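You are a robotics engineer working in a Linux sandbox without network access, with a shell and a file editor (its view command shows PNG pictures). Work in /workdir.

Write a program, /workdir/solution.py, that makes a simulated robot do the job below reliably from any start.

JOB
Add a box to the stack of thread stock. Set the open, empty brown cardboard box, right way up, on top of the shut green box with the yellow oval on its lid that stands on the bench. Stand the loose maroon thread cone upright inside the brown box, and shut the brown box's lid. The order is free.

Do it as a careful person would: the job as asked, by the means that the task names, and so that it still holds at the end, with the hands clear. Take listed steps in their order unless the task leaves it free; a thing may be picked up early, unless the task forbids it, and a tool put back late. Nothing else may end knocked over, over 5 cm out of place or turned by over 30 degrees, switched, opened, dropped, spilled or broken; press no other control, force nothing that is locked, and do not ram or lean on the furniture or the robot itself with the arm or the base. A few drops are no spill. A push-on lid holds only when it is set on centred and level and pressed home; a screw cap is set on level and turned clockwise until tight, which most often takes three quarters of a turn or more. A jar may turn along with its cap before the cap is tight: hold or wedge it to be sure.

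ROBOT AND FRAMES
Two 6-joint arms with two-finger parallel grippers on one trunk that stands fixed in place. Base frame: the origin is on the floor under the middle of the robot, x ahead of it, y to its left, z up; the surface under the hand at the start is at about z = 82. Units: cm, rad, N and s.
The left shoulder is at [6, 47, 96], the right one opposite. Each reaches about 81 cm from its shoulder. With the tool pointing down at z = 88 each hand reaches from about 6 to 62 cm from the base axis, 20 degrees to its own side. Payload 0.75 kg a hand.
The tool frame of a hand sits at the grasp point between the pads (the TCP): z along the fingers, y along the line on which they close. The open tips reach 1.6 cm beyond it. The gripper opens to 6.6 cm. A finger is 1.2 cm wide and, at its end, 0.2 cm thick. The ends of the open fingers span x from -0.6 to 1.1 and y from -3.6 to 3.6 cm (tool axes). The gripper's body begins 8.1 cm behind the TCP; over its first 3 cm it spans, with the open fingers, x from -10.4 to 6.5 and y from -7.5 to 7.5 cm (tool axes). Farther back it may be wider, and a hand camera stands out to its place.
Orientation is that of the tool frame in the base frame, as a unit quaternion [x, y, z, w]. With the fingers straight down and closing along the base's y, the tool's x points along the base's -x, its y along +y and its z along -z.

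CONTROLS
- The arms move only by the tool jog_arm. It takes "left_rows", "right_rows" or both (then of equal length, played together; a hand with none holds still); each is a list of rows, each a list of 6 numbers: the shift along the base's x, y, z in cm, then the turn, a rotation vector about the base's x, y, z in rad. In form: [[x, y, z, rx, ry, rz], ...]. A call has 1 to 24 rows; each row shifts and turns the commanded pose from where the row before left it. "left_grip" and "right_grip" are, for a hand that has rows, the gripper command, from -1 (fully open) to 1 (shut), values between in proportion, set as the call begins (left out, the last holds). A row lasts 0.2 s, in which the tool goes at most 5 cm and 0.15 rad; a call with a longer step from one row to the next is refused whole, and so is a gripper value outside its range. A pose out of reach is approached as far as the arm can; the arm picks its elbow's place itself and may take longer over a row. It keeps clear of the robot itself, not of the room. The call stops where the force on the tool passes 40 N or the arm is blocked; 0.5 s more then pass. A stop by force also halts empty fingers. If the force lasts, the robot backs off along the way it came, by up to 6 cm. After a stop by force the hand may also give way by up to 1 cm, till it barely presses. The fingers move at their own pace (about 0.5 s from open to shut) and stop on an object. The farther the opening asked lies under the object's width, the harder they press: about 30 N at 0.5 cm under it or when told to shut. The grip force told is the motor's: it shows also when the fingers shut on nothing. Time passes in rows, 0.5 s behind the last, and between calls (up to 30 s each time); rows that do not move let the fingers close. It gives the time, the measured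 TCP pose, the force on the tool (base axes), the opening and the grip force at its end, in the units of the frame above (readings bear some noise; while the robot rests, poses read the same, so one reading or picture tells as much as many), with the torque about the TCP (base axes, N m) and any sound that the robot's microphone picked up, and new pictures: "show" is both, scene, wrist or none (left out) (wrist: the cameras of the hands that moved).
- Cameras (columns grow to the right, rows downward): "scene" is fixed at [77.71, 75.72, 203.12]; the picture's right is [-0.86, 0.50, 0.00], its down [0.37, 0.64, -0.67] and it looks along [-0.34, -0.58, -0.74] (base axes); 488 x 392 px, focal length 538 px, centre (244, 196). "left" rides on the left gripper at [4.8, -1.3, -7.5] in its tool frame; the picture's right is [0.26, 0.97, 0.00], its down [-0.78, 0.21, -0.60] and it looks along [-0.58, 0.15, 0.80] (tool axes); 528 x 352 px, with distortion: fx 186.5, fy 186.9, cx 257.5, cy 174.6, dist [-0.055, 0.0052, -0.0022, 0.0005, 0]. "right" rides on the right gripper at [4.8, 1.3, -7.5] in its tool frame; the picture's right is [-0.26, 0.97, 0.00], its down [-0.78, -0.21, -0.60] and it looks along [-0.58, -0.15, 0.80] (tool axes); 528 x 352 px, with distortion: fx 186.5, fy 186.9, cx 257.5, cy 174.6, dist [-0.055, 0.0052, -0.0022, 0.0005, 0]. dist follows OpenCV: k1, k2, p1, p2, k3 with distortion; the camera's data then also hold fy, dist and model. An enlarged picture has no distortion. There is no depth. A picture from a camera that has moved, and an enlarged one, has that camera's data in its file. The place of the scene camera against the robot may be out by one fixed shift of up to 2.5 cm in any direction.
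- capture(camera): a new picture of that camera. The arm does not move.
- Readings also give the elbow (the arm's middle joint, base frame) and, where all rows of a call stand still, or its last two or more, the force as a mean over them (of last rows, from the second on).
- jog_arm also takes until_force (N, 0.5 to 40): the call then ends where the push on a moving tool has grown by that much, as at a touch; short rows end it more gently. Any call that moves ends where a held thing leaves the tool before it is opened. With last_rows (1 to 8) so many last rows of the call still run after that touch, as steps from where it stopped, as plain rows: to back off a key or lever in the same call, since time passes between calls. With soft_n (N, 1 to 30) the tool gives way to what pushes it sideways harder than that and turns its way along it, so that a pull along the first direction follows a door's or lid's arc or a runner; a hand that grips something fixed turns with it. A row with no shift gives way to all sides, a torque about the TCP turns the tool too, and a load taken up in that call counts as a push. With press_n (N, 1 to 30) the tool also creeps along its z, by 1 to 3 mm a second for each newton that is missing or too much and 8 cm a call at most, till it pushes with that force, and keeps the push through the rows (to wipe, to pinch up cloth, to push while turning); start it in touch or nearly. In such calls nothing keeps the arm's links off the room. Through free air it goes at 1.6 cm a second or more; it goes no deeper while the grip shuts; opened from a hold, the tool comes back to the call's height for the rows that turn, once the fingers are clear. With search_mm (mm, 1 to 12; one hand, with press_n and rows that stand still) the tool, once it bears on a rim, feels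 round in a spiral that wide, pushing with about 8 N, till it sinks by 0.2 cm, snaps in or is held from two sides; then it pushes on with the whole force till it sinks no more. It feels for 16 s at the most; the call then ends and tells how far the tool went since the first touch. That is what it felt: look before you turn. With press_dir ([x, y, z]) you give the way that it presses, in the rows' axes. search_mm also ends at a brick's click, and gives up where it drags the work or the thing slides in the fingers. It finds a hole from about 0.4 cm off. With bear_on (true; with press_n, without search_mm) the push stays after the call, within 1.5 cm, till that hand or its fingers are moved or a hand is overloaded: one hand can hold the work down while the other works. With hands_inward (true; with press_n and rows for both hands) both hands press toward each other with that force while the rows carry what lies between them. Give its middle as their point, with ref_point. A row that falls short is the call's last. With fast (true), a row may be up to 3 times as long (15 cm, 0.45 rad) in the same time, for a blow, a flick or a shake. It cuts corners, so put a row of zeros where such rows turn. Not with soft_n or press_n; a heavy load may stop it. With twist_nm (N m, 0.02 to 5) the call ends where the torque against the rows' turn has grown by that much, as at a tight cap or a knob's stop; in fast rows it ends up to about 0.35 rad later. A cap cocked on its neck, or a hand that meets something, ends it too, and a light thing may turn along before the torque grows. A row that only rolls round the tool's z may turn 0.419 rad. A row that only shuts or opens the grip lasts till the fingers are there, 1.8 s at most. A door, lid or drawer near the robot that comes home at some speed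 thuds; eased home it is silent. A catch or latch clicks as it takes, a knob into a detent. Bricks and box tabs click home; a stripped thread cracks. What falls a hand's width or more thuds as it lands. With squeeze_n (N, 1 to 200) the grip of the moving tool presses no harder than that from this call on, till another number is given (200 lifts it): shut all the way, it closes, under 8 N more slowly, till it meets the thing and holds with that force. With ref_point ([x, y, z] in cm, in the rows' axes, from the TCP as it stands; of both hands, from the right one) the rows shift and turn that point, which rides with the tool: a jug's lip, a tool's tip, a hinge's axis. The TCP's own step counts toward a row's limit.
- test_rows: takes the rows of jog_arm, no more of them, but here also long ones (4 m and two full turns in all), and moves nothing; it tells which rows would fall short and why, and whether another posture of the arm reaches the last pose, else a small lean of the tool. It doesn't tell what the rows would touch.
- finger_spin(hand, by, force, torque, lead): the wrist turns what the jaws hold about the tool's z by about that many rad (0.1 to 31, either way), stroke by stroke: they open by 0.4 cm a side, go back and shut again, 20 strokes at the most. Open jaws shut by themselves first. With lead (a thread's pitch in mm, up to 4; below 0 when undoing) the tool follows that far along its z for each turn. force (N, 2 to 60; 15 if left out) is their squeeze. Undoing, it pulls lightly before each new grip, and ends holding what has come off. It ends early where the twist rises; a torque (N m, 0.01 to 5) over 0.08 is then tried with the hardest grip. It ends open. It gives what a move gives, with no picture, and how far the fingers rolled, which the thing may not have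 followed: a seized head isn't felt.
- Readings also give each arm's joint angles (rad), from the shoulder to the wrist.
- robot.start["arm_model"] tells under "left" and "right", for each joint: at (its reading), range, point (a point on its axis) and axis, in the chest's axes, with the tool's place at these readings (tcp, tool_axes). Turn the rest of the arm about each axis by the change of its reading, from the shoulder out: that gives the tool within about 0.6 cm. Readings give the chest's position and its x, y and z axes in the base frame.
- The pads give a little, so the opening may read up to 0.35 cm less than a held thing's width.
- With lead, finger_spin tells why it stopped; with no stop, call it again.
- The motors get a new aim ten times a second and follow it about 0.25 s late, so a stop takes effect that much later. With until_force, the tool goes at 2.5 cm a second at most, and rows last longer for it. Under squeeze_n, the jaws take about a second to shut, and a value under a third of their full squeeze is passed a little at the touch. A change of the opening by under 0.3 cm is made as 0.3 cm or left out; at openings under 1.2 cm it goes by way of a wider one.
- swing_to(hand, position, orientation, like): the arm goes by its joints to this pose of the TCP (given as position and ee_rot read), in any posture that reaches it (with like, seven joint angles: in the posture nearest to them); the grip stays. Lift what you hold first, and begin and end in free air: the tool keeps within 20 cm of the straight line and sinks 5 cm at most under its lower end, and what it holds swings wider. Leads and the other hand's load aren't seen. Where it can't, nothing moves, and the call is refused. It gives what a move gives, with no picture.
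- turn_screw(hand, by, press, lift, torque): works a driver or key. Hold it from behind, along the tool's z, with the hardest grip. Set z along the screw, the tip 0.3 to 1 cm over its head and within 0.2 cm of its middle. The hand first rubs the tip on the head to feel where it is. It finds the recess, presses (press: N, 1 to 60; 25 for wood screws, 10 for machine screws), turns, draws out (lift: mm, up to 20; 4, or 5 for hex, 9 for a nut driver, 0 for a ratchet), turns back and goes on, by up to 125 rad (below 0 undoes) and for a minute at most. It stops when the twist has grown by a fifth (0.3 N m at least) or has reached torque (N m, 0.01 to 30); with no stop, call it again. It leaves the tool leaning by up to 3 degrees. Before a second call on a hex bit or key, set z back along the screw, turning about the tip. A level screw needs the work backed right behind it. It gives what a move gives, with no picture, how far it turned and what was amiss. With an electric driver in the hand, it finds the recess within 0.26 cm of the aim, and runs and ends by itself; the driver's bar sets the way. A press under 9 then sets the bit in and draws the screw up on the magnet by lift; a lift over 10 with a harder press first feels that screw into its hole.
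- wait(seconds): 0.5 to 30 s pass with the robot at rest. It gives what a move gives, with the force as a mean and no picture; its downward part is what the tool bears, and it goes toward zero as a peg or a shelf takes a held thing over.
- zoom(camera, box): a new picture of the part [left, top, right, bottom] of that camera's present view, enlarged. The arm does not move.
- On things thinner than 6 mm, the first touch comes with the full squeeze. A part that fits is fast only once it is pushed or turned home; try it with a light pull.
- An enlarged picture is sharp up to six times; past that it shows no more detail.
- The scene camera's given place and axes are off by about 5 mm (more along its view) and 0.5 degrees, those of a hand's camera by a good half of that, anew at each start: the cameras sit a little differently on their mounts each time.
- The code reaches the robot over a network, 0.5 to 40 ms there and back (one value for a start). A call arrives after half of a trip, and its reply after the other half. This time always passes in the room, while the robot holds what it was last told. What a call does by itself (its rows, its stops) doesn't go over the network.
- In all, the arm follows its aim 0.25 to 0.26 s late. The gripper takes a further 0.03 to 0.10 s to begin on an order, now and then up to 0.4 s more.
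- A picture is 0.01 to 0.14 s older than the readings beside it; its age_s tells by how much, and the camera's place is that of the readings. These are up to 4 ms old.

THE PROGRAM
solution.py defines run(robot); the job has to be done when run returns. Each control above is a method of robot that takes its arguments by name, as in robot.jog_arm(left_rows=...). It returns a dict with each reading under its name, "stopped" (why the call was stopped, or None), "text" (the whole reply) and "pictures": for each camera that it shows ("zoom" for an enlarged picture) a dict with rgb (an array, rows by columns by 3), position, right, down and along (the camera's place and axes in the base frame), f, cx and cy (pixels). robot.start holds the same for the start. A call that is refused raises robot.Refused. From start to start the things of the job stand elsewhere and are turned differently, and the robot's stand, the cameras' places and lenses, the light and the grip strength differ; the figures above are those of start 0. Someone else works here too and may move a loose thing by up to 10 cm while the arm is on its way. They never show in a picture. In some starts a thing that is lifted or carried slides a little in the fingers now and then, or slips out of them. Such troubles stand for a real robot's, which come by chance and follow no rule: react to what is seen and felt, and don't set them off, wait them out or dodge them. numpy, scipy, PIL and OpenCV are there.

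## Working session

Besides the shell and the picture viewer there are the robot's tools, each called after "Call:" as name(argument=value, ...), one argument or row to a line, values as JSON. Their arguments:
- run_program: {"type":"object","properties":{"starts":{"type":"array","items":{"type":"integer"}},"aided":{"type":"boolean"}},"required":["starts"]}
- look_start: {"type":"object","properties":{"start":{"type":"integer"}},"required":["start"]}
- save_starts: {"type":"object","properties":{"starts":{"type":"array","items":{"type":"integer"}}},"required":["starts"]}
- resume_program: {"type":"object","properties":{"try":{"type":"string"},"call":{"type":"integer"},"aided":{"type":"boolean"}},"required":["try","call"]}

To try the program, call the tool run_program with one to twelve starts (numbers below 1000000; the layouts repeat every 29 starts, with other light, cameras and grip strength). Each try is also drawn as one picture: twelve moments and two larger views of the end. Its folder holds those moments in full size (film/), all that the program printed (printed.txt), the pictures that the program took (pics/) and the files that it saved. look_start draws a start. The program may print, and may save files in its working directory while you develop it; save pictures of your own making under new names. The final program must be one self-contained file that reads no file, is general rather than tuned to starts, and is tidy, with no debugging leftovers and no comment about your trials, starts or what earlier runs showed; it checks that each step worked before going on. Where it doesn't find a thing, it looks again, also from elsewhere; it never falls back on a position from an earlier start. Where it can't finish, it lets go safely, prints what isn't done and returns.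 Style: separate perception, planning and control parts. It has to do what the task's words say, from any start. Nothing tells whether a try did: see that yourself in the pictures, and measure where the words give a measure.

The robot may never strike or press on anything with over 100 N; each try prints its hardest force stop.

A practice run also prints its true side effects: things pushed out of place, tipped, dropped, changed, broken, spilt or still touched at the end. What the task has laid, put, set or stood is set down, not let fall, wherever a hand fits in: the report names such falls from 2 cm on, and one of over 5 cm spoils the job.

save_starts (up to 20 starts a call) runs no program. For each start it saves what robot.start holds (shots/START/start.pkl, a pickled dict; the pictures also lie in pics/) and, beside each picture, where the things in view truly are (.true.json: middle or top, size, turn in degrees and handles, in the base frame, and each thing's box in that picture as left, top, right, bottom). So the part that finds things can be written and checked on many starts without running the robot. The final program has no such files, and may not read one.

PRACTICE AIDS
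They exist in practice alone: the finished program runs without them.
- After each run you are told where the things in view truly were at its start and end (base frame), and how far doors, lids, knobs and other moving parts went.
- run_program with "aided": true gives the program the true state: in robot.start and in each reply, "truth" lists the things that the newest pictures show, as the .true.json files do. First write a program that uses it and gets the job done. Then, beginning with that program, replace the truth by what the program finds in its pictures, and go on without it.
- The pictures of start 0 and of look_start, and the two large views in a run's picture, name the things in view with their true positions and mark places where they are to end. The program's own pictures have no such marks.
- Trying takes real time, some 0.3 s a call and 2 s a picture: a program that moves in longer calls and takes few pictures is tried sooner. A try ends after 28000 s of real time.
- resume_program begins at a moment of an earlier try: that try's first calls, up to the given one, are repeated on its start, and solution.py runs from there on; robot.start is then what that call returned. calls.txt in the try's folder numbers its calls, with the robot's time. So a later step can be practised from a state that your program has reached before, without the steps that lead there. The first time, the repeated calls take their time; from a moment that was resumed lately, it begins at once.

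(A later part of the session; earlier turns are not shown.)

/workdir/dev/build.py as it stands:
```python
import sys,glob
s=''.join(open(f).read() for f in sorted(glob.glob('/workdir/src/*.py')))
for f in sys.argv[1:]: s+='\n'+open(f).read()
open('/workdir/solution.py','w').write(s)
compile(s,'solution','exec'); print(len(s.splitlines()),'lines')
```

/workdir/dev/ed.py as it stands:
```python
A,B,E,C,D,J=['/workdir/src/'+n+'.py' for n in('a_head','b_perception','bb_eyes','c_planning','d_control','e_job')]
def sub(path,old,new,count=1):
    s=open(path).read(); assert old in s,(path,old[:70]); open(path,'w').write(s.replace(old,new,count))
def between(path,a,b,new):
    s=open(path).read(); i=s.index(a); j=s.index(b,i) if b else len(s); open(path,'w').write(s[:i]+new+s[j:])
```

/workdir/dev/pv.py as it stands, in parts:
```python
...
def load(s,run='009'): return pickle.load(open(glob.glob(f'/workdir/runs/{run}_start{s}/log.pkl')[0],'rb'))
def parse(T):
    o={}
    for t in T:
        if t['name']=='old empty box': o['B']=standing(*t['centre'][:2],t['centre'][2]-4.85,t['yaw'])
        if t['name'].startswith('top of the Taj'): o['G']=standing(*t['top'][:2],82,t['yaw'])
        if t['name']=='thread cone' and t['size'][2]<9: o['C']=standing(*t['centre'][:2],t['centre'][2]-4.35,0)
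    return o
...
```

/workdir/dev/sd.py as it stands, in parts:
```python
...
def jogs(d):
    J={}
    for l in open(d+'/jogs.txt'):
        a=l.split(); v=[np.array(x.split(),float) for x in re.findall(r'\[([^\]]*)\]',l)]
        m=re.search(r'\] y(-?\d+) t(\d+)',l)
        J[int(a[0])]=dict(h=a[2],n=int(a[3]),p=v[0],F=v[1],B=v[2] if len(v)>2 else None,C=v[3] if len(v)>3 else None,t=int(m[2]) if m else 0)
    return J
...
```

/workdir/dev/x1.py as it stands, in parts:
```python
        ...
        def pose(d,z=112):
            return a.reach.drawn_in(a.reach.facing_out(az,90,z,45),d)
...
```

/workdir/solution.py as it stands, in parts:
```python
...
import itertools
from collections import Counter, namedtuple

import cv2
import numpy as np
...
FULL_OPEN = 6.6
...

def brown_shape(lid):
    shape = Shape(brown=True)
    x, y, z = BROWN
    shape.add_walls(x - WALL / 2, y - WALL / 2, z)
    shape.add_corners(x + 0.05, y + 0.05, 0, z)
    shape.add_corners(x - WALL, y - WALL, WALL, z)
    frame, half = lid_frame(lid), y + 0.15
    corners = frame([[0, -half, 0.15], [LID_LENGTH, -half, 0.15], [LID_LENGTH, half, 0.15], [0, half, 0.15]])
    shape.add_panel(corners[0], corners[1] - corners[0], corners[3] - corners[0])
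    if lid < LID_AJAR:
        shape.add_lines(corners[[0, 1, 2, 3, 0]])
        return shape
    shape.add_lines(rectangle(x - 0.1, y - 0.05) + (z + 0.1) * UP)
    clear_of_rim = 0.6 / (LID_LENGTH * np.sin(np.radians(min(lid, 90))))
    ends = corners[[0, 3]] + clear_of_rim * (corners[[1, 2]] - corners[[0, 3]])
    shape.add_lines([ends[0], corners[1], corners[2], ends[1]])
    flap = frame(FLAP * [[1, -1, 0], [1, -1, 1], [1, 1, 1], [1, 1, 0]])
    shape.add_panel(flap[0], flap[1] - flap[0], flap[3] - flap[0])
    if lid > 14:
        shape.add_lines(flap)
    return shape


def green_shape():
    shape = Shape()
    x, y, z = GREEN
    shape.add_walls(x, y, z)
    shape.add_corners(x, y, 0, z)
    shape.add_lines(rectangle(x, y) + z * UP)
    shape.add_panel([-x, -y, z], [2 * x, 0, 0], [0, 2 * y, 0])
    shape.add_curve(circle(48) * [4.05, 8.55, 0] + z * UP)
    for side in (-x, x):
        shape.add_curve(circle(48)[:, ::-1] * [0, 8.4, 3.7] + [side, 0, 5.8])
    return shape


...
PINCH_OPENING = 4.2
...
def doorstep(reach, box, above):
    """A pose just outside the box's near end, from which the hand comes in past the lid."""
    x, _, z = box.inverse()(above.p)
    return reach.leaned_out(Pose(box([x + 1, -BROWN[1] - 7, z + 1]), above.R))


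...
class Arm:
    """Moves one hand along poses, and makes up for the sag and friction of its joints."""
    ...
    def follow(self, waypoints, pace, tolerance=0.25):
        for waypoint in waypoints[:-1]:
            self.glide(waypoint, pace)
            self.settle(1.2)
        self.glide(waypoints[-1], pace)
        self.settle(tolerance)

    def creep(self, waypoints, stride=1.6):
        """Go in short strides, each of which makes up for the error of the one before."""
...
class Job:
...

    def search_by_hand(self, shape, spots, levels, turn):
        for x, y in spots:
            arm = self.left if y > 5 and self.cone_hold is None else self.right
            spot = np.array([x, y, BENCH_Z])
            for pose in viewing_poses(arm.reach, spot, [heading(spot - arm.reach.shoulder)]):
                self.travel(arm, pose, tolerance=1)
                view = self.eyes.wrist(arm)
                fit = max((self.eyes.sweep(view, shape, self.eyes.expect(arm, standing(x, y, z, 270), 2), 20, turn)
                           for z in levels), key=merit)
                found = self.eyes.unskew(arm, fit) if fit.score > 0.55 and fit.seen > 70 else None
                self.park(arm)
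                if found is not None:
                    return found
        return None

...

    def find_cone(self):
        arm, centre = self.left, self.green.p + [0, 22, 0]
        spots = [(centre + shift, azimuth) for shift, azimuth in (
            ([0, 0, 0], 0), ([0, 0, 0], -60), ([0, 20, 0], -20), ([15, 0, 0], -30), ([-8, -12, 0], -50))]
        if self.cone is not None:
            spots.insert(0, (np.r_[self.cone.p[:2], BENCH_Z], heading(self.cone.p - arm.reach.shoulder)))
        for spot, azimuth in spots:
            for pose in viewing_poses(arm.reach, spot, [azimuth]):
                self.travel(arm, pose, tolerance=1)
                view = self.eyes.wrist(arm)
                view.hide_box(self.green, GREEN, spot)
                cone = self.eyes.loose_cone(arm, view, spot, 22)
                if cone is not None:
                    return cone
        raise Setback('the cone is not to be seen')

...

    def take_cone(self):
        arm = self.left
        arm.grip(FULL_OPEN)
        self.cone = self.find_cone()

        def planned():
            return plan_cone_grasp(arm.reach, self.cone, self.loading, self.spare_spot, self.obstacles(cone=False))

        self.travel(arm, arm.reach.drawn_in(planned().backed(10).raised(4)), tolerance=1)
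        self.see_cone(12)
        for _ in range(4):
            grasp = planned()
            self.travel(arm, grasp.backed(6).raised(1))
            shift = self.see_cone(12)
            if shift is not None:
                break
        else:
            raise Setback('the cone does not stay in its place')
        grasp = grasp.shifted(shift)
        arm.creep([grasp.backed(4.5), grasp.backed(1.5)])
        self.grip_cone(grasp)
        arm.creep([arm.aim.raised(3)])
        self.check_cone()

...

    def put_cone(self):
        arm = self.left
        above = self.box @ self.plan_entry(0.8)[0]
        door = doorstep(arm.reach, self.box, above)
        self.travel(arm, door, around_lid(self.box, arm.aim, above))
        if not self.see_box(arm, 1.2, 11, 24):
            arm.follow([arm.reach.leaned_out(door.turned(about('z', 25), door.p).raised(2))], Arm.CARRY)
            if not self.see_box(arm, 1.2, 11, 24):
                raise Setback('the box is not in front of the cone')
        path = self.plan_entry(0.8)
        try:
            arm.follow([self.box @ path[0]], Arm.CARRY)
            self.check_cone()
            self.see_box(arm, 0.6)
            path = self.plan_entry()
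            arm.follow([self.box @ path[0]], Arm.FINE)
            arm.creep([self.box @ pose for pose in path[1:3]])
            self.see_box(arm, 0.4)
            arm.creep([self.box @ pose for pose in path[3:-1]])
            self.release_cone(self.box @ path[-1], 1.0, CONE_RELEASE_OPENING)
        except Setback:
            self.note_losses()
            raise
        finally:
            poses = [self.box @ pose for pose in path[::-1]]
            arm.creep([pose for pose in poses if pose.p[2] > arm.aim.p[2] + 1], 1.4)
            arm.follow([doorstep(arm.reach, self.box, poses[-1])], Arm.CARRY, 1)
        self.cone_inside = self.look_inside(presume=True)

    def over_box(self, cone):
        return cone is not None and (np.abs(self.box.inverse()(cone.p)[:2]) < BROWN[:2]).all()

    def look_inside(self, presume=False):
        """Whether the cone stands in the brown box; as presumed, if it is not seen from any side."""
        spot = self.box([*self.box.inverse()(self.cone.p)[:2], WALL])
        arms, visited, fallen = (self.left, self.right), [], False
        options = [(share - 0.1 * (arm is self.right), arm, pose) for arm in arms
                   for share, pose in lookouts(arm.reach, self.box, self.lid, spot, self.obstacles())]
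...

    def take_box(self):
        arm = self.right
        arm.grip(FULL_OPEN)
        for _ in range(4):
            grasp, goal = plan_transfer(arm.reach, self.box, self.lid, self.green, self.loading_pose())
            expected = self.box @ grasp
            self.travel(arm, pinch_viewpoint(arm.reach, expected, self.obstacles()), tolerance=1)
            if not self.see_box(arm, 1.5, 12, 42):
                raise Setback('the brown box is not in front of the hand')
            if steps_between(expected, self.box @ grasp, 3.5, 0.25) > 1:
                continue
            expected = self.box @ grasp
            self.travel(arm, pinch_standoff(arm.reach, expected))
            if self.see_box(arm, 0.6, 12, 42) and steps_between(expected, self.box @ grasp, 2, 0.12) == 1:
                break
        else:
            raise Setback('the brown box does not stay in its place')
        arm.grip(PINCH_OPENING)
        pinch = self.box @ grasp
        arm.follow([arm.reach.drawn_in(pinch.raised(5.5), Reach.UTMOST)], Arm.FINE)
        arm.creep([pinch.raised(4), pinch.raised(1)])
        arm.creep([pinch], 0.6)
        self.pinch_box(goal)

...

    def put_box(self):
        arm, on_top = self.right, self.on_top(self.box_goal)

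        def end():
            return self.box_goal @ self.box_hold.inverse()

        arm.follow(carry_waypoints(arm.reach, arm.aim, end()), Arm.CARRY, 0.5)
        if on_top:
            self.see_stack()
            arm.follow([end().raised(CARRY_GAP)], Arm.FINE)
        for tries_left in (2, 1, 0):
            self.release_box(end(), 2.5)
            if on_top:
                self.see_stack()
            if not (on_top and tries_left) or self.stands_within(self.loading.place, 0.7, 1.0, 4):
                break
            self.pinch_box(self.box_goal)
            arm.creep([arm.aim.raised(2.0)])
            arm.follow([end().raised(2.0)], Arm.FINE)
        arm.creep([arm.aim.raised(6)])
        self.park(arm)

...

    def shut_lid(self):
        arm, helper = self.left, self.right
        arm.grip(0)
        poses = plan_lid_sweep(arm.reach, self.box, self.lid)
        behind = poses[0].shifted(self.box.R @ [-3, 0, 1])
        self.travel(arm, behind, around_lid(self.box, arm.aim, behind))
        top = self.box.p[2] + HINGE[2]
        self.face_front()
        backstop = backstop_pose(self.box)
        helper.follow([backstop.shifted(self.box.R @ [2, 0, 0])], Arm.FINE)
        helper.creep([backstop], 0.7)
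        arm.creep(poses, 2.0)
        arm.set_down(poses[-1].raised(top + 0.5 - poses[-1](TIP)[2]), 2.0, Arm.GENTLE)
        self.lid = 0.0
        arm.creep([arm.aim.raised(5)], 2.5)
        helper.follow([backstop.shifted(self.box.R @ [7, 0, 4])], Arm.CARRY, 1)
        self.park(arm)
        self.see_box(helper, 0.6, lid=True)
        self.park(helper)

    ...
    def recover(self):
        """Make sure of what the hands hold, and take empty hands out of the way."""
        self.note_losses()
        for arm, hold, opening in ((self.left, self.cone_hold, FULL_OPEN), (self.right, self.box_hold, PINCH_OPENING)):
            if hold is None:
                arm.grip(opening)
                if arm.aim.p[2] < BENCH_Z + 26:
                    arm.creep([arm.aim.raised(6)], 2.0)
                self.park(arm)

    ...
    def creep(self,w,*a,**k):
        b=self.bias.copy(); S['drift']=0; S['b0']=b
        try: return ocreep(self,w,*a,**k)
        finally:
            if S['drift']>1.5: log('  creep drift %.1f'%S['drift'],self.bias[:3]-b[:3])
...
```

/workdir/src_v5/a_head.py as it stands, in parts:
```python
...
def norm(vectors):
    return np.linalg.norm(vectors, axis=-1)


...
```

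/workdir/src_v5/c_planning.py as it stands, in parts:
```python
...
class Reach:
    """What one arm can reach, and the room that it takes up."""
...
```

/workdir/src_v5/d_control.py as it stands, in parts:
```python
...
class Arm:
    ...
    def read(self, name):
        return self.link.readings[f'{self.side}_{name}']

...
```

```bash
cd /workdir; for s in 74:61 78:130 82:121; do n=${s#*:}; echo $s; awk -v n=$n '$1<=n && $2 ~ /^[a-z_]+$/ && $3 ~ /B\/G/ {p=$0} END{print p}' runs/030_start${s%:*}/trace.txt | cut -c1-40; awk -v n=$n '$1>=n-3 && $1<=n+2' runs/030_start${s%:*}/jogs.txt | cut -c1-170; done; grep -A14 " put_cone" runs/030_start71/trace.txt | cut -c1-150
```

```text
74:61
 50 put_box B/G[ 31.3  10.1 -11.8] y-166
58 75s right 1 [ 36.1  -5.5 105.5] [ 8.9 13.6  0.1] 0.19 s57.0/57.4  B/G[ 0.3 -4.2  3.7] y2 t3 C/B[-28.8   2.2 -11.6] t2 L110
60 76s right 2 [ 35.8  -5.1 106. ] [14.  23.6  8.2] 0.19 s56.9/57.4  B/G[-0.1 -4.3  4.4] y0 t1 C/B[-28.5   1.3 -12.3] t2 L110
61 77s right 1 [ 35.8  -5.  105.6] [16.4 27.7 10.1] 0.19 s56.7/57.2  B/G[-0.2 -4.3  4. ] y0 t1 C/B[-28.4   1.3 -11.9] t2 L110
62 78s right 1 [ 35.8  -5.1 105.2] [15.1 26.4  9.3] 0.19 s56.4/56.9  B/G[-0.1 -4.3  3.6] y0 t1 C/B[-28.5   1.3 -11.5] t2 L110
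63 78s right 1 [ 35.8  -5.  104.7] [14.6 25.   8.8] 0.19 s56.2/56.7  B/G[-0.2 -4.3  3.1] y0 t1 C/B[-28.4   1.3 -11. ] t2 L110
78:130
 89 put_cone B/G[ 0.5 -4.3 -0. ] y1 t0 C
127 147s left 2 [ 32.5  -2.2 106.4] [ 3.7 -6.  -5.5] 4.56 s57.7/57.8  B/G[ 0.6 -4.2 -0. ] y1 t0 C/B[ 0.9 -3.3 -0.1] t0 L110
128 148s left 2 [ 32.5  -2.2 107.9] [  7.8 -13.1   1.2] 4.56 s57.8/57.9  B/G[ 0.6 -4.2 -0. ] y1 t0 C/B[ 0.9 -3.3 -0.1] t0 L110
129 149s left 2 [ 32.3  -2.3 108.9] [ 13.1 -24.8   9.9] 4.56 s57.7/58.0  B/G[ 0.6 -4.2 -0. ] y1 t0 C/B[ 0.9 -3.3 -0.1] t0 L110
130 150s left 2 [ 32.1  -2.4 109.7] [ 13.9 -27.6  12.3] 4.56 s57.5/57.8  B/G[ 0.6 -4.2 -0. ] y1 t0 C/B[ 0.9 -3.3 -0.1] t0 L110
131 151s left 2 [ 31.9  -2.4 110.2] [  8.5 -15.    3.9] 4.56 s57.6/57.8  B/G[ 0.6 -4.2 -0. ] y1 t0 C/B[ 0.9 -3.3 -0.1] t0 L110
132 152s left 2 [ 31.7  -2.6 110.9] [ 1.7 -0.9 -7.1] 4.56 s57.7/57.9  B/G[ 0.6 -4.2 -0. ] y1 t0 C/B[ 0.9 -3.3 -0.1] t0 L110
82:121
 86 put_cone B/G[-0.6 -2.1 -0. ] y1 t0 C
118 126s left 2 [ 45.5  10.4 102.5] [-21.8  18.9 -11.5] 4.46 s59.7/59.5  B/G[-0.5 -2.  -0. ] y1 t0 C/B[ 0.7 -3.1 -0.1] t0 L-0
119 127s left 2 [ 45.5  10.3 103.5] [-18.5  16.3  -8.9] 4.46 s60.2/59.9  B/G[-0.5 -2.  -0. ] y1 t0 C/B[ 0.7 -3.1 -0.1] t0 L-0
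120 128s left 2 [ 45.4  10.3 103.6] [ 9.  -7.5  5.2] 4.46 s60.0/59.8  B/G[-0.5 -2.  -0. ] y1 t0 C/B[ 0.7 -3.1 -0.1] t0 L-0
121 129s left 2 [ 45.1  10.2 103.8] [ 25.8 -22.5  10.7] 4.46 s59.8/59.6  B/G[-0.5 -2.  -0. ] y1 t0 C/B[ 0.7 -3.1 -0.1] t0 L-0
122 130s left 2 [ 45.   10.  105.3] [ 0.5  0.1 -6.7] 4.46 s59.8/59.6  B/G[-0.5 -2.  -0. ] y1 t0 C/B[ 0.7 -3.1 -0.1] t0 L-0
123 131s left 2 [ 44.8  10.  107.1] [ 16.  -13.5   6.1] 4.46 s59.8/59.7  B/G[-0.5 -2.  -0. ] y1 t0 C/B[ 0.7 -3.1 -0.1] t0 L-0
133 put_cone B/G[ 0.2 -2.2 -0. ] y1 t0 C/B[-30.8  -1.   -8.5] t3 L111 maxtilt 5
133   plan spot [ 1.6 -2.8] turn 20 lean 9 room [3.  2.5 2.2 2.2 2.3 1.6 1.6]
137   fit29 B wrist 0.42/105 s1 t1.9 d[0.3 0.3 0.1] err[0.8 1.2 0.1] y0 t*0 far0.48@11
137       -> left err [0.8 0.5 0.1] y-0 skew [-2.6 -0.5 -1.1]
137   plan spot [ 1.7 -1.7] turn 10 lean 10 room [2.5 2.  1.6 1.6 1.9 1.4 1.4]
139   check_cone tip [0.  0.1 5. ] W3.74 lean 10
140   fit30 B wrist 0.38/87 s1 t1.5 d[-0.2 -0.2 -0.3] err[ 0.7  0.3 -0.2] y-0 t*0 
140       -> left err [ 1.   0.3 -0.1] y-0 skew [-2.7 -2.  -1.2]
140   plan spot [ 1.7 -1.7] turn 10 lean 10 room [2.5 1.9 1.5 1.6 1.8 1.3 1.3]
146   fit31 B wrist 0.30/74 s0 t0.5 d[-0.1  0.1 -0.1] err[ 0.9  0.4 -0.2] y-0 t*0 REJECTED 
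158   set_down True at -0.7 stretch 55.0 lean 11
160   grip left -0.36 -> 4.45 | B/G[ 0.3 -2.2 -0. ] y1 t0 C/B[ 1.4 -1.   0. ] t3 L111 => B/G[ 0.3 -2.2 -0. ] y1 t0 C/B[ 1.4 -1.2 -0.1] t0 L111
173   creep drift 1.8 [-0.5  0.3  0.1]
175 look_inside B/G[ 0.3 -2.2 -0. ] y1 t0 C/B[ 1.4 -1.2 -0.1] t0 L111 maxtilt 0
176   grip left -1.00 -> 6.55
```

```bash
cd /workdir; cat > dev/s6.py <<'E'
import glob,re,sys,numpy as np
rows=[]; allp=[]
for d in sorted(sum((glob.glob(f'/workdir/runs/{r}_start*') for r in sys.argv[1:]),[])):
    T=open(d+'/trace.txt').read().splitlines()
    ph=[(int(m[1]),m[2]) for l in T for m in [re.match(r' *(\d+) ([a-z_]+) .*maxtilt',l)] if m]
    best={}
    for l in open(d+'/jogs.txt'):
        m=re.match(r'(\d+) \d+s (\w+) \d+ \[(.*?)\] \[(.*?)\] \S+ s([\d.]+)/([\d.]+)',l)
        if not m: continue
        n=int(m[1]); p=[x for k,x in ph if k<n][-1]; F=np.linalg.norm(np.array(m[4].split(),float)); s=float(m[5]); s2=float(m[6])
        allp.append((s2,F,m[2]=='left'))
        b=best.setdefault((p,m[2]),[0,0,0]); b[0]=max(b[0],s); b[1]=max(b[1],s2); b[2]=max(b[2],F if s2>55 else 0)
    for k,b in best.items():
        if b[0]>59.2 or b[2]>30: print(d.split('/')[-1],k,np.round(b,1))
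A=np.array(allp)
for lo in np.arange(54,61,.5):
    m=(A[:,0]>=lo)&(A[:,0]<lo+.5)
    if m.any(): print(lo,m.sum(),np.percentile(A[m,1],[50,90,100]).round())
E
python dev/s6.py 021 023 024 025 029 030; python - <<'E'
import pickle,glob,numpy as np
exec(''.join(open(f).read() for f in sorted(glob.glob('/workdir/src/*.py'))))
s=pickle.load(open('/workdir/shots/0/start.pkl','rb')); r=Reach('left',s); print(r.upper,r.fore,r.hand,s['arm_model']['left']['range'])
E
```

```text
025_start3 ('put_box', 'right') [58.9 58.8 33.8]
025_start45 ('put_box', 'right') [59.  59.3 35.6]
025_start45 ('put_cone', 'left') [58.  57.8 31.6]
025_start60 ('put_cone', 'left') [58.4 58.3 31.7]
025_start61 ('put_box', 'right') [58.7 58.6 34.6]
029_start64 ('take_cone', 'left') [58.8 58.5 34.1]
029_start64 ('put_cone', 'left') [58.4 58.3 34.8]
029_start67 ('put_cone', 'left') [57.3 57.6 32.5]
029_start68 ('put_cone', 'left') [57.4 57.4 31.4]
029_start68 ('look_inside', 'right') [48.9 59.4 31.1]
029_start69 ('put_box', 'right') [58.1 57.9 30. ]
029_start69 ('put_cone', 'left') [58.4 58.3 32.2]
029_start70 ('put_cone', 'left') [56.7 57.  30.5]
030_start71 ('put_box', 'right') [56.6 56.4 30.6]
030_start71 ('put_cone', 'left') [58.3 58.2 31.2]
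030_start72 ('put_box', 'right') [57.3 57.2 32.7]
030_start72 ('put_cone', 'left') [57.2 57.3 31.6]
030_start73 ('put_cone', 'left') [57.5 57.4 31.2]
030_start74 ('put_box', 'right') [58.1 58.5 33.7]
030_start74 ('put_cone', 'left') [58.  57.8 33.4]
030_start75 ('put_cone', 'left') [57.1 57.  31.9]
030_start76 ('put_cone', 'left') [57.3 57.3 31.4]
030_start77 ('put_cone', 'left') [58.5 58.4 32.8]
030_start78 ('put_cone', 'left') [57.9 58.  33.3]
030_start79 ('put_cone', 'left') [57.7 57.7 30.5]
030_start81 ('put_cone', 'left') [56.8 56.5 31.8]
030_start82 ('put_box', 'right') [60.7 60.6 35.8]
030_start82 ('put_cone', 'left') [60.2 59.9 35.9]
54.0 115 [19. 25. 28.]
54.5 95 [20. 26. 29.]
55.0 102 [22. 27. 31.]
55.5 125 [22. 27. 31.]
56.0 158 [20. 28. 33.]
56.5 179 [22. 30. 32.]
57.0 213 [21. 30. 34.]
57.5 187 [15. 31. 34.]
58.0 138 [17. 31. 35.]
58.5 10 [24. 33. 34.]
59.0 5 [30. 34. 36.]
59.5 25 [22. 32. 36.]
60.0 2 [21. 33. 36.]
60.5 1 [8. 8. 8.]
30.590019614246735 30.000328331536636 19.980305302972717 [[-3.05433, 3.05433], [-1.81514, 1.22173], [0.0, 0.0], [0.03491, 3.10669], [-3.05433, 3.05433], [-1.8326, 2.19911], [-3.05433, 3.05433]]
```

```bash
cd /workdir; cat > dev/e83.py <<'E'
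from ed import *
sub(J,'''        finally:
            poses = [self.box @ pose for pose in path[::-1]]
            arm.creep([pose for pose in poses if pose.p[2] > arm.aim.p[2] + 1], 1.4)
            arm.follow([doorstep(arm.reach, self.box, poses[-1])], Arm.CARRY, 1)
        self.cone_inside = self.look_inside(presume=True)
''','''        finally:
            self.leave_box([self.box @ pose for pose in path[::-1]])
        self.cone_inside = self.look_inside(presume=True)

    def leave_box(self, way_out):
        """Take the left hand out of the box. The joints' friction alone can stop a stretched arm,
        so a stop is no reason to stay inside."""
        arm = self.left
        for _ in range(3):
            with suppress(Bump):
                arm.creep([pose for pose in way_out if pose.p[2] > arm.aim.p[2] + 1], 1.4)
                break
        arm.follow([doorstep(arm.reach, self.box, way_out[-1])], Arm.CARRY, 1)
''')
sub(A,"from collections import Counter, namedtuple\n","from collections import Counter, namedtuple\nfrom contextlib import suppress\n")
E
cd dev && python e83.py && cd .. && python dev/build.py; awk 'length>118{print FILENAME":"FNR": "length}' src/*.py; python -m pyflakes solution.py 2>&1 | head; python - <<'E'
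import ast,re,collections
s=open('/workdir/solution.py').read(); t=ast.parse(s)
names=collections.Counter(re.findall(r'[A-Za-z_]\w*',s))
defs=set()
for n in ast.walk(t):
    if isinstance(n,(ast.FunctionDef,ast.ClassDef)): defs.add(n.name)
    if isinstance(n,ast.Name) and isinstance(n.ctx,ast.Store): defs.add(n.id)
    if isinstance(n,ast.Attribute) and isinstance(n.ctx,ast.Store): defs.add(n.attr)
    if isinstance(n,ast.arg): defs.add(n.arg)
    if isinstance(n,ast.alias): defs.add(n.asname or n.name)
print([d for d in defs if names[d]<2])
print([n.name for n in ast.walk(t) if isinstance(n,ast.FunctionDef) and not ast.get_docstring(n) and n.end_lineno-n.lineno>10])
E
grep -n "^$" -A2 solution.py | awk -F'[-:]' '{print}' | head -0; python - <<'E'
s=open('/workdir/solution.py').read()
import re
print([s[:m.start()].count('\n')+1 for m in re.finditer(r'\n\n\n\n',s)])
E
```

```text
1886 lines
src/e_job.py:534: 119
python3.13: No module named pyflakes
['__call__', '__matmul__']
['brown_shape', '__init__', 'strokes', 'search_by_hand', 'find_cone', 'take_cone', 'put_cone', 'take_box', 'put_box', 'shut_lid']
[1301]
```

```bash
cd /workdir; cat > dev/e84.py <<'E'
from ed import *
s=open(D).read().rstrip('\n')+'\n\n'; open(D,'w').write(s)
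sub(J,'''    def search_by_hand(self, shape, spots, levels, turn):
''','''    def search_by_hand(self, shape, spots, levels, turn):
        """Look for a box round some spots with the hands' cameras."""
''')
sub(J,'''    def find_cone(self):
''','''    def find_cone(self):
        """Look for the loose cone where it was last, and then from several sides beside the green box."""
''')
sub(J,'''    def take_cone(self):
''','''    def take_cone(self):
        """Close in on the cone with the left hand, looking again on the way, and lift it."""
''')
sub(J,'''    def put_cone(self):
''','''    def put_cone(self):
        """Bring the cone in past the open lid, stand it in the box, and see that it stands."""
''')
sub(J,'''    def take_box(self):
''','''    def take_box(self):
        """Close in on the brown box with the right hand, looking again on the way, and pinch a wall."""
''')
sub(J,'''    def put_box(self):
''','''    def put_box(self):
        """Carry the box to its goal and set it down; on the green box, again if it stands amiss."""
''')
sub(J,'''    def shut_lid(self):
''','''    def shut_lid(self):
        """Sweep the lid over with the left hand and press it home, while the right steadies the box."""
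''')
sub(J,'''        for arm, hold, opening in ((self.left, self.cone_hold, FULL_OPEN), (self.right, self.box_hold, PINCH_OPENING)):
''','''        hands = (self.left, self.cone_hold, FULL_OPEN), (self.right, self.box_hold, PINCH_OPENING)
        for arm, hold, opening in hands:
''')
sub(B,'''def brown_shape(lid):
''','''def brown_shape(lid):
    """The brown box with its lid at an angle."""
''')
sub(B,'''def green_shape():
''','''def green_shape():
    """The shut green box, with the yellow ovals on its lid and long sides."""
''')
E
cd dev && python e84.py && cd .. && python dev/build.py; ls src; grep -n -B3 -A3 "^# =====" solution.py | grep -v "=====" | head -60; grep -n -B4 "^class Eyes" solution.py
```

```text
1896 lines
a_head.py
b_perception.py
bb_eyes.py
c_planning.py
d_control.py
e_job.py
13-from scipy.optimize import minimize
14-from scipy.spatial.transform import Rotation
15-
17-# Geometry
19-
20-UP = np.array([0.0, 0.0, 1.0])
21-BENCH_Z = 82.0
--
142-    return Pose(HINGE, about('y', -angle))
143-
144-
146-# Perception
148-
149-Fit = namedtuple('Fit', 'pose score seen surprise swing', defaults=[0.0, np.eye(3)])
150-
--
660-            view.hide(box(corners), 2)
661-        return self.loose_cone(arm, view, place, 6, least=self.FOUND - 0.04)
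662-
664-# Planning
666-
667-Block = namedtuple('Block', 'pose half')
668-Transfer = namedtuple('Transfer', 'grasp goal')
--
1140-
1141-    return poses(*min(itertools.product((-1, -3), (0, 15, 30), (40, 47, 54, 60)), key=cost))
1142-
1144-# Control
1146-
1147-class Setback(Exception):
1148-    """A step did not go as planned; the job looks at things again and carries on."""
--
1304-
1305-
1306-
1308-# The job
1310-
1311-class Job:
1312-    """Takes up the cone, stacks the box, stands the cone in it and shuts the lid. The cone comes
549-            best = fit._replace(score=float(fit.score * colour))
550-    return best
551-
552-
553:class Eyes:
```

```bash
cd /workdir; cat > dev/build.py <<'E'
import sys,glob
s='\n\n\n'.join(open(f).read().strip('\n') for f in sorted(glob.glob('/workdir/src/*.py')))+'\n'
for f in sys.argv[1:]: s+='\n'+open(f).read()
open('/workdir/solution.py','w').write(s)
compile(s,'solution','exec'); print(len(s.splitlines()),'lines')
E
python dev/build.py; cp solution.py dev/fallback2.py; grep -n "open(\|pickle\|truth" solution.py
```

```text
1897 lines
```

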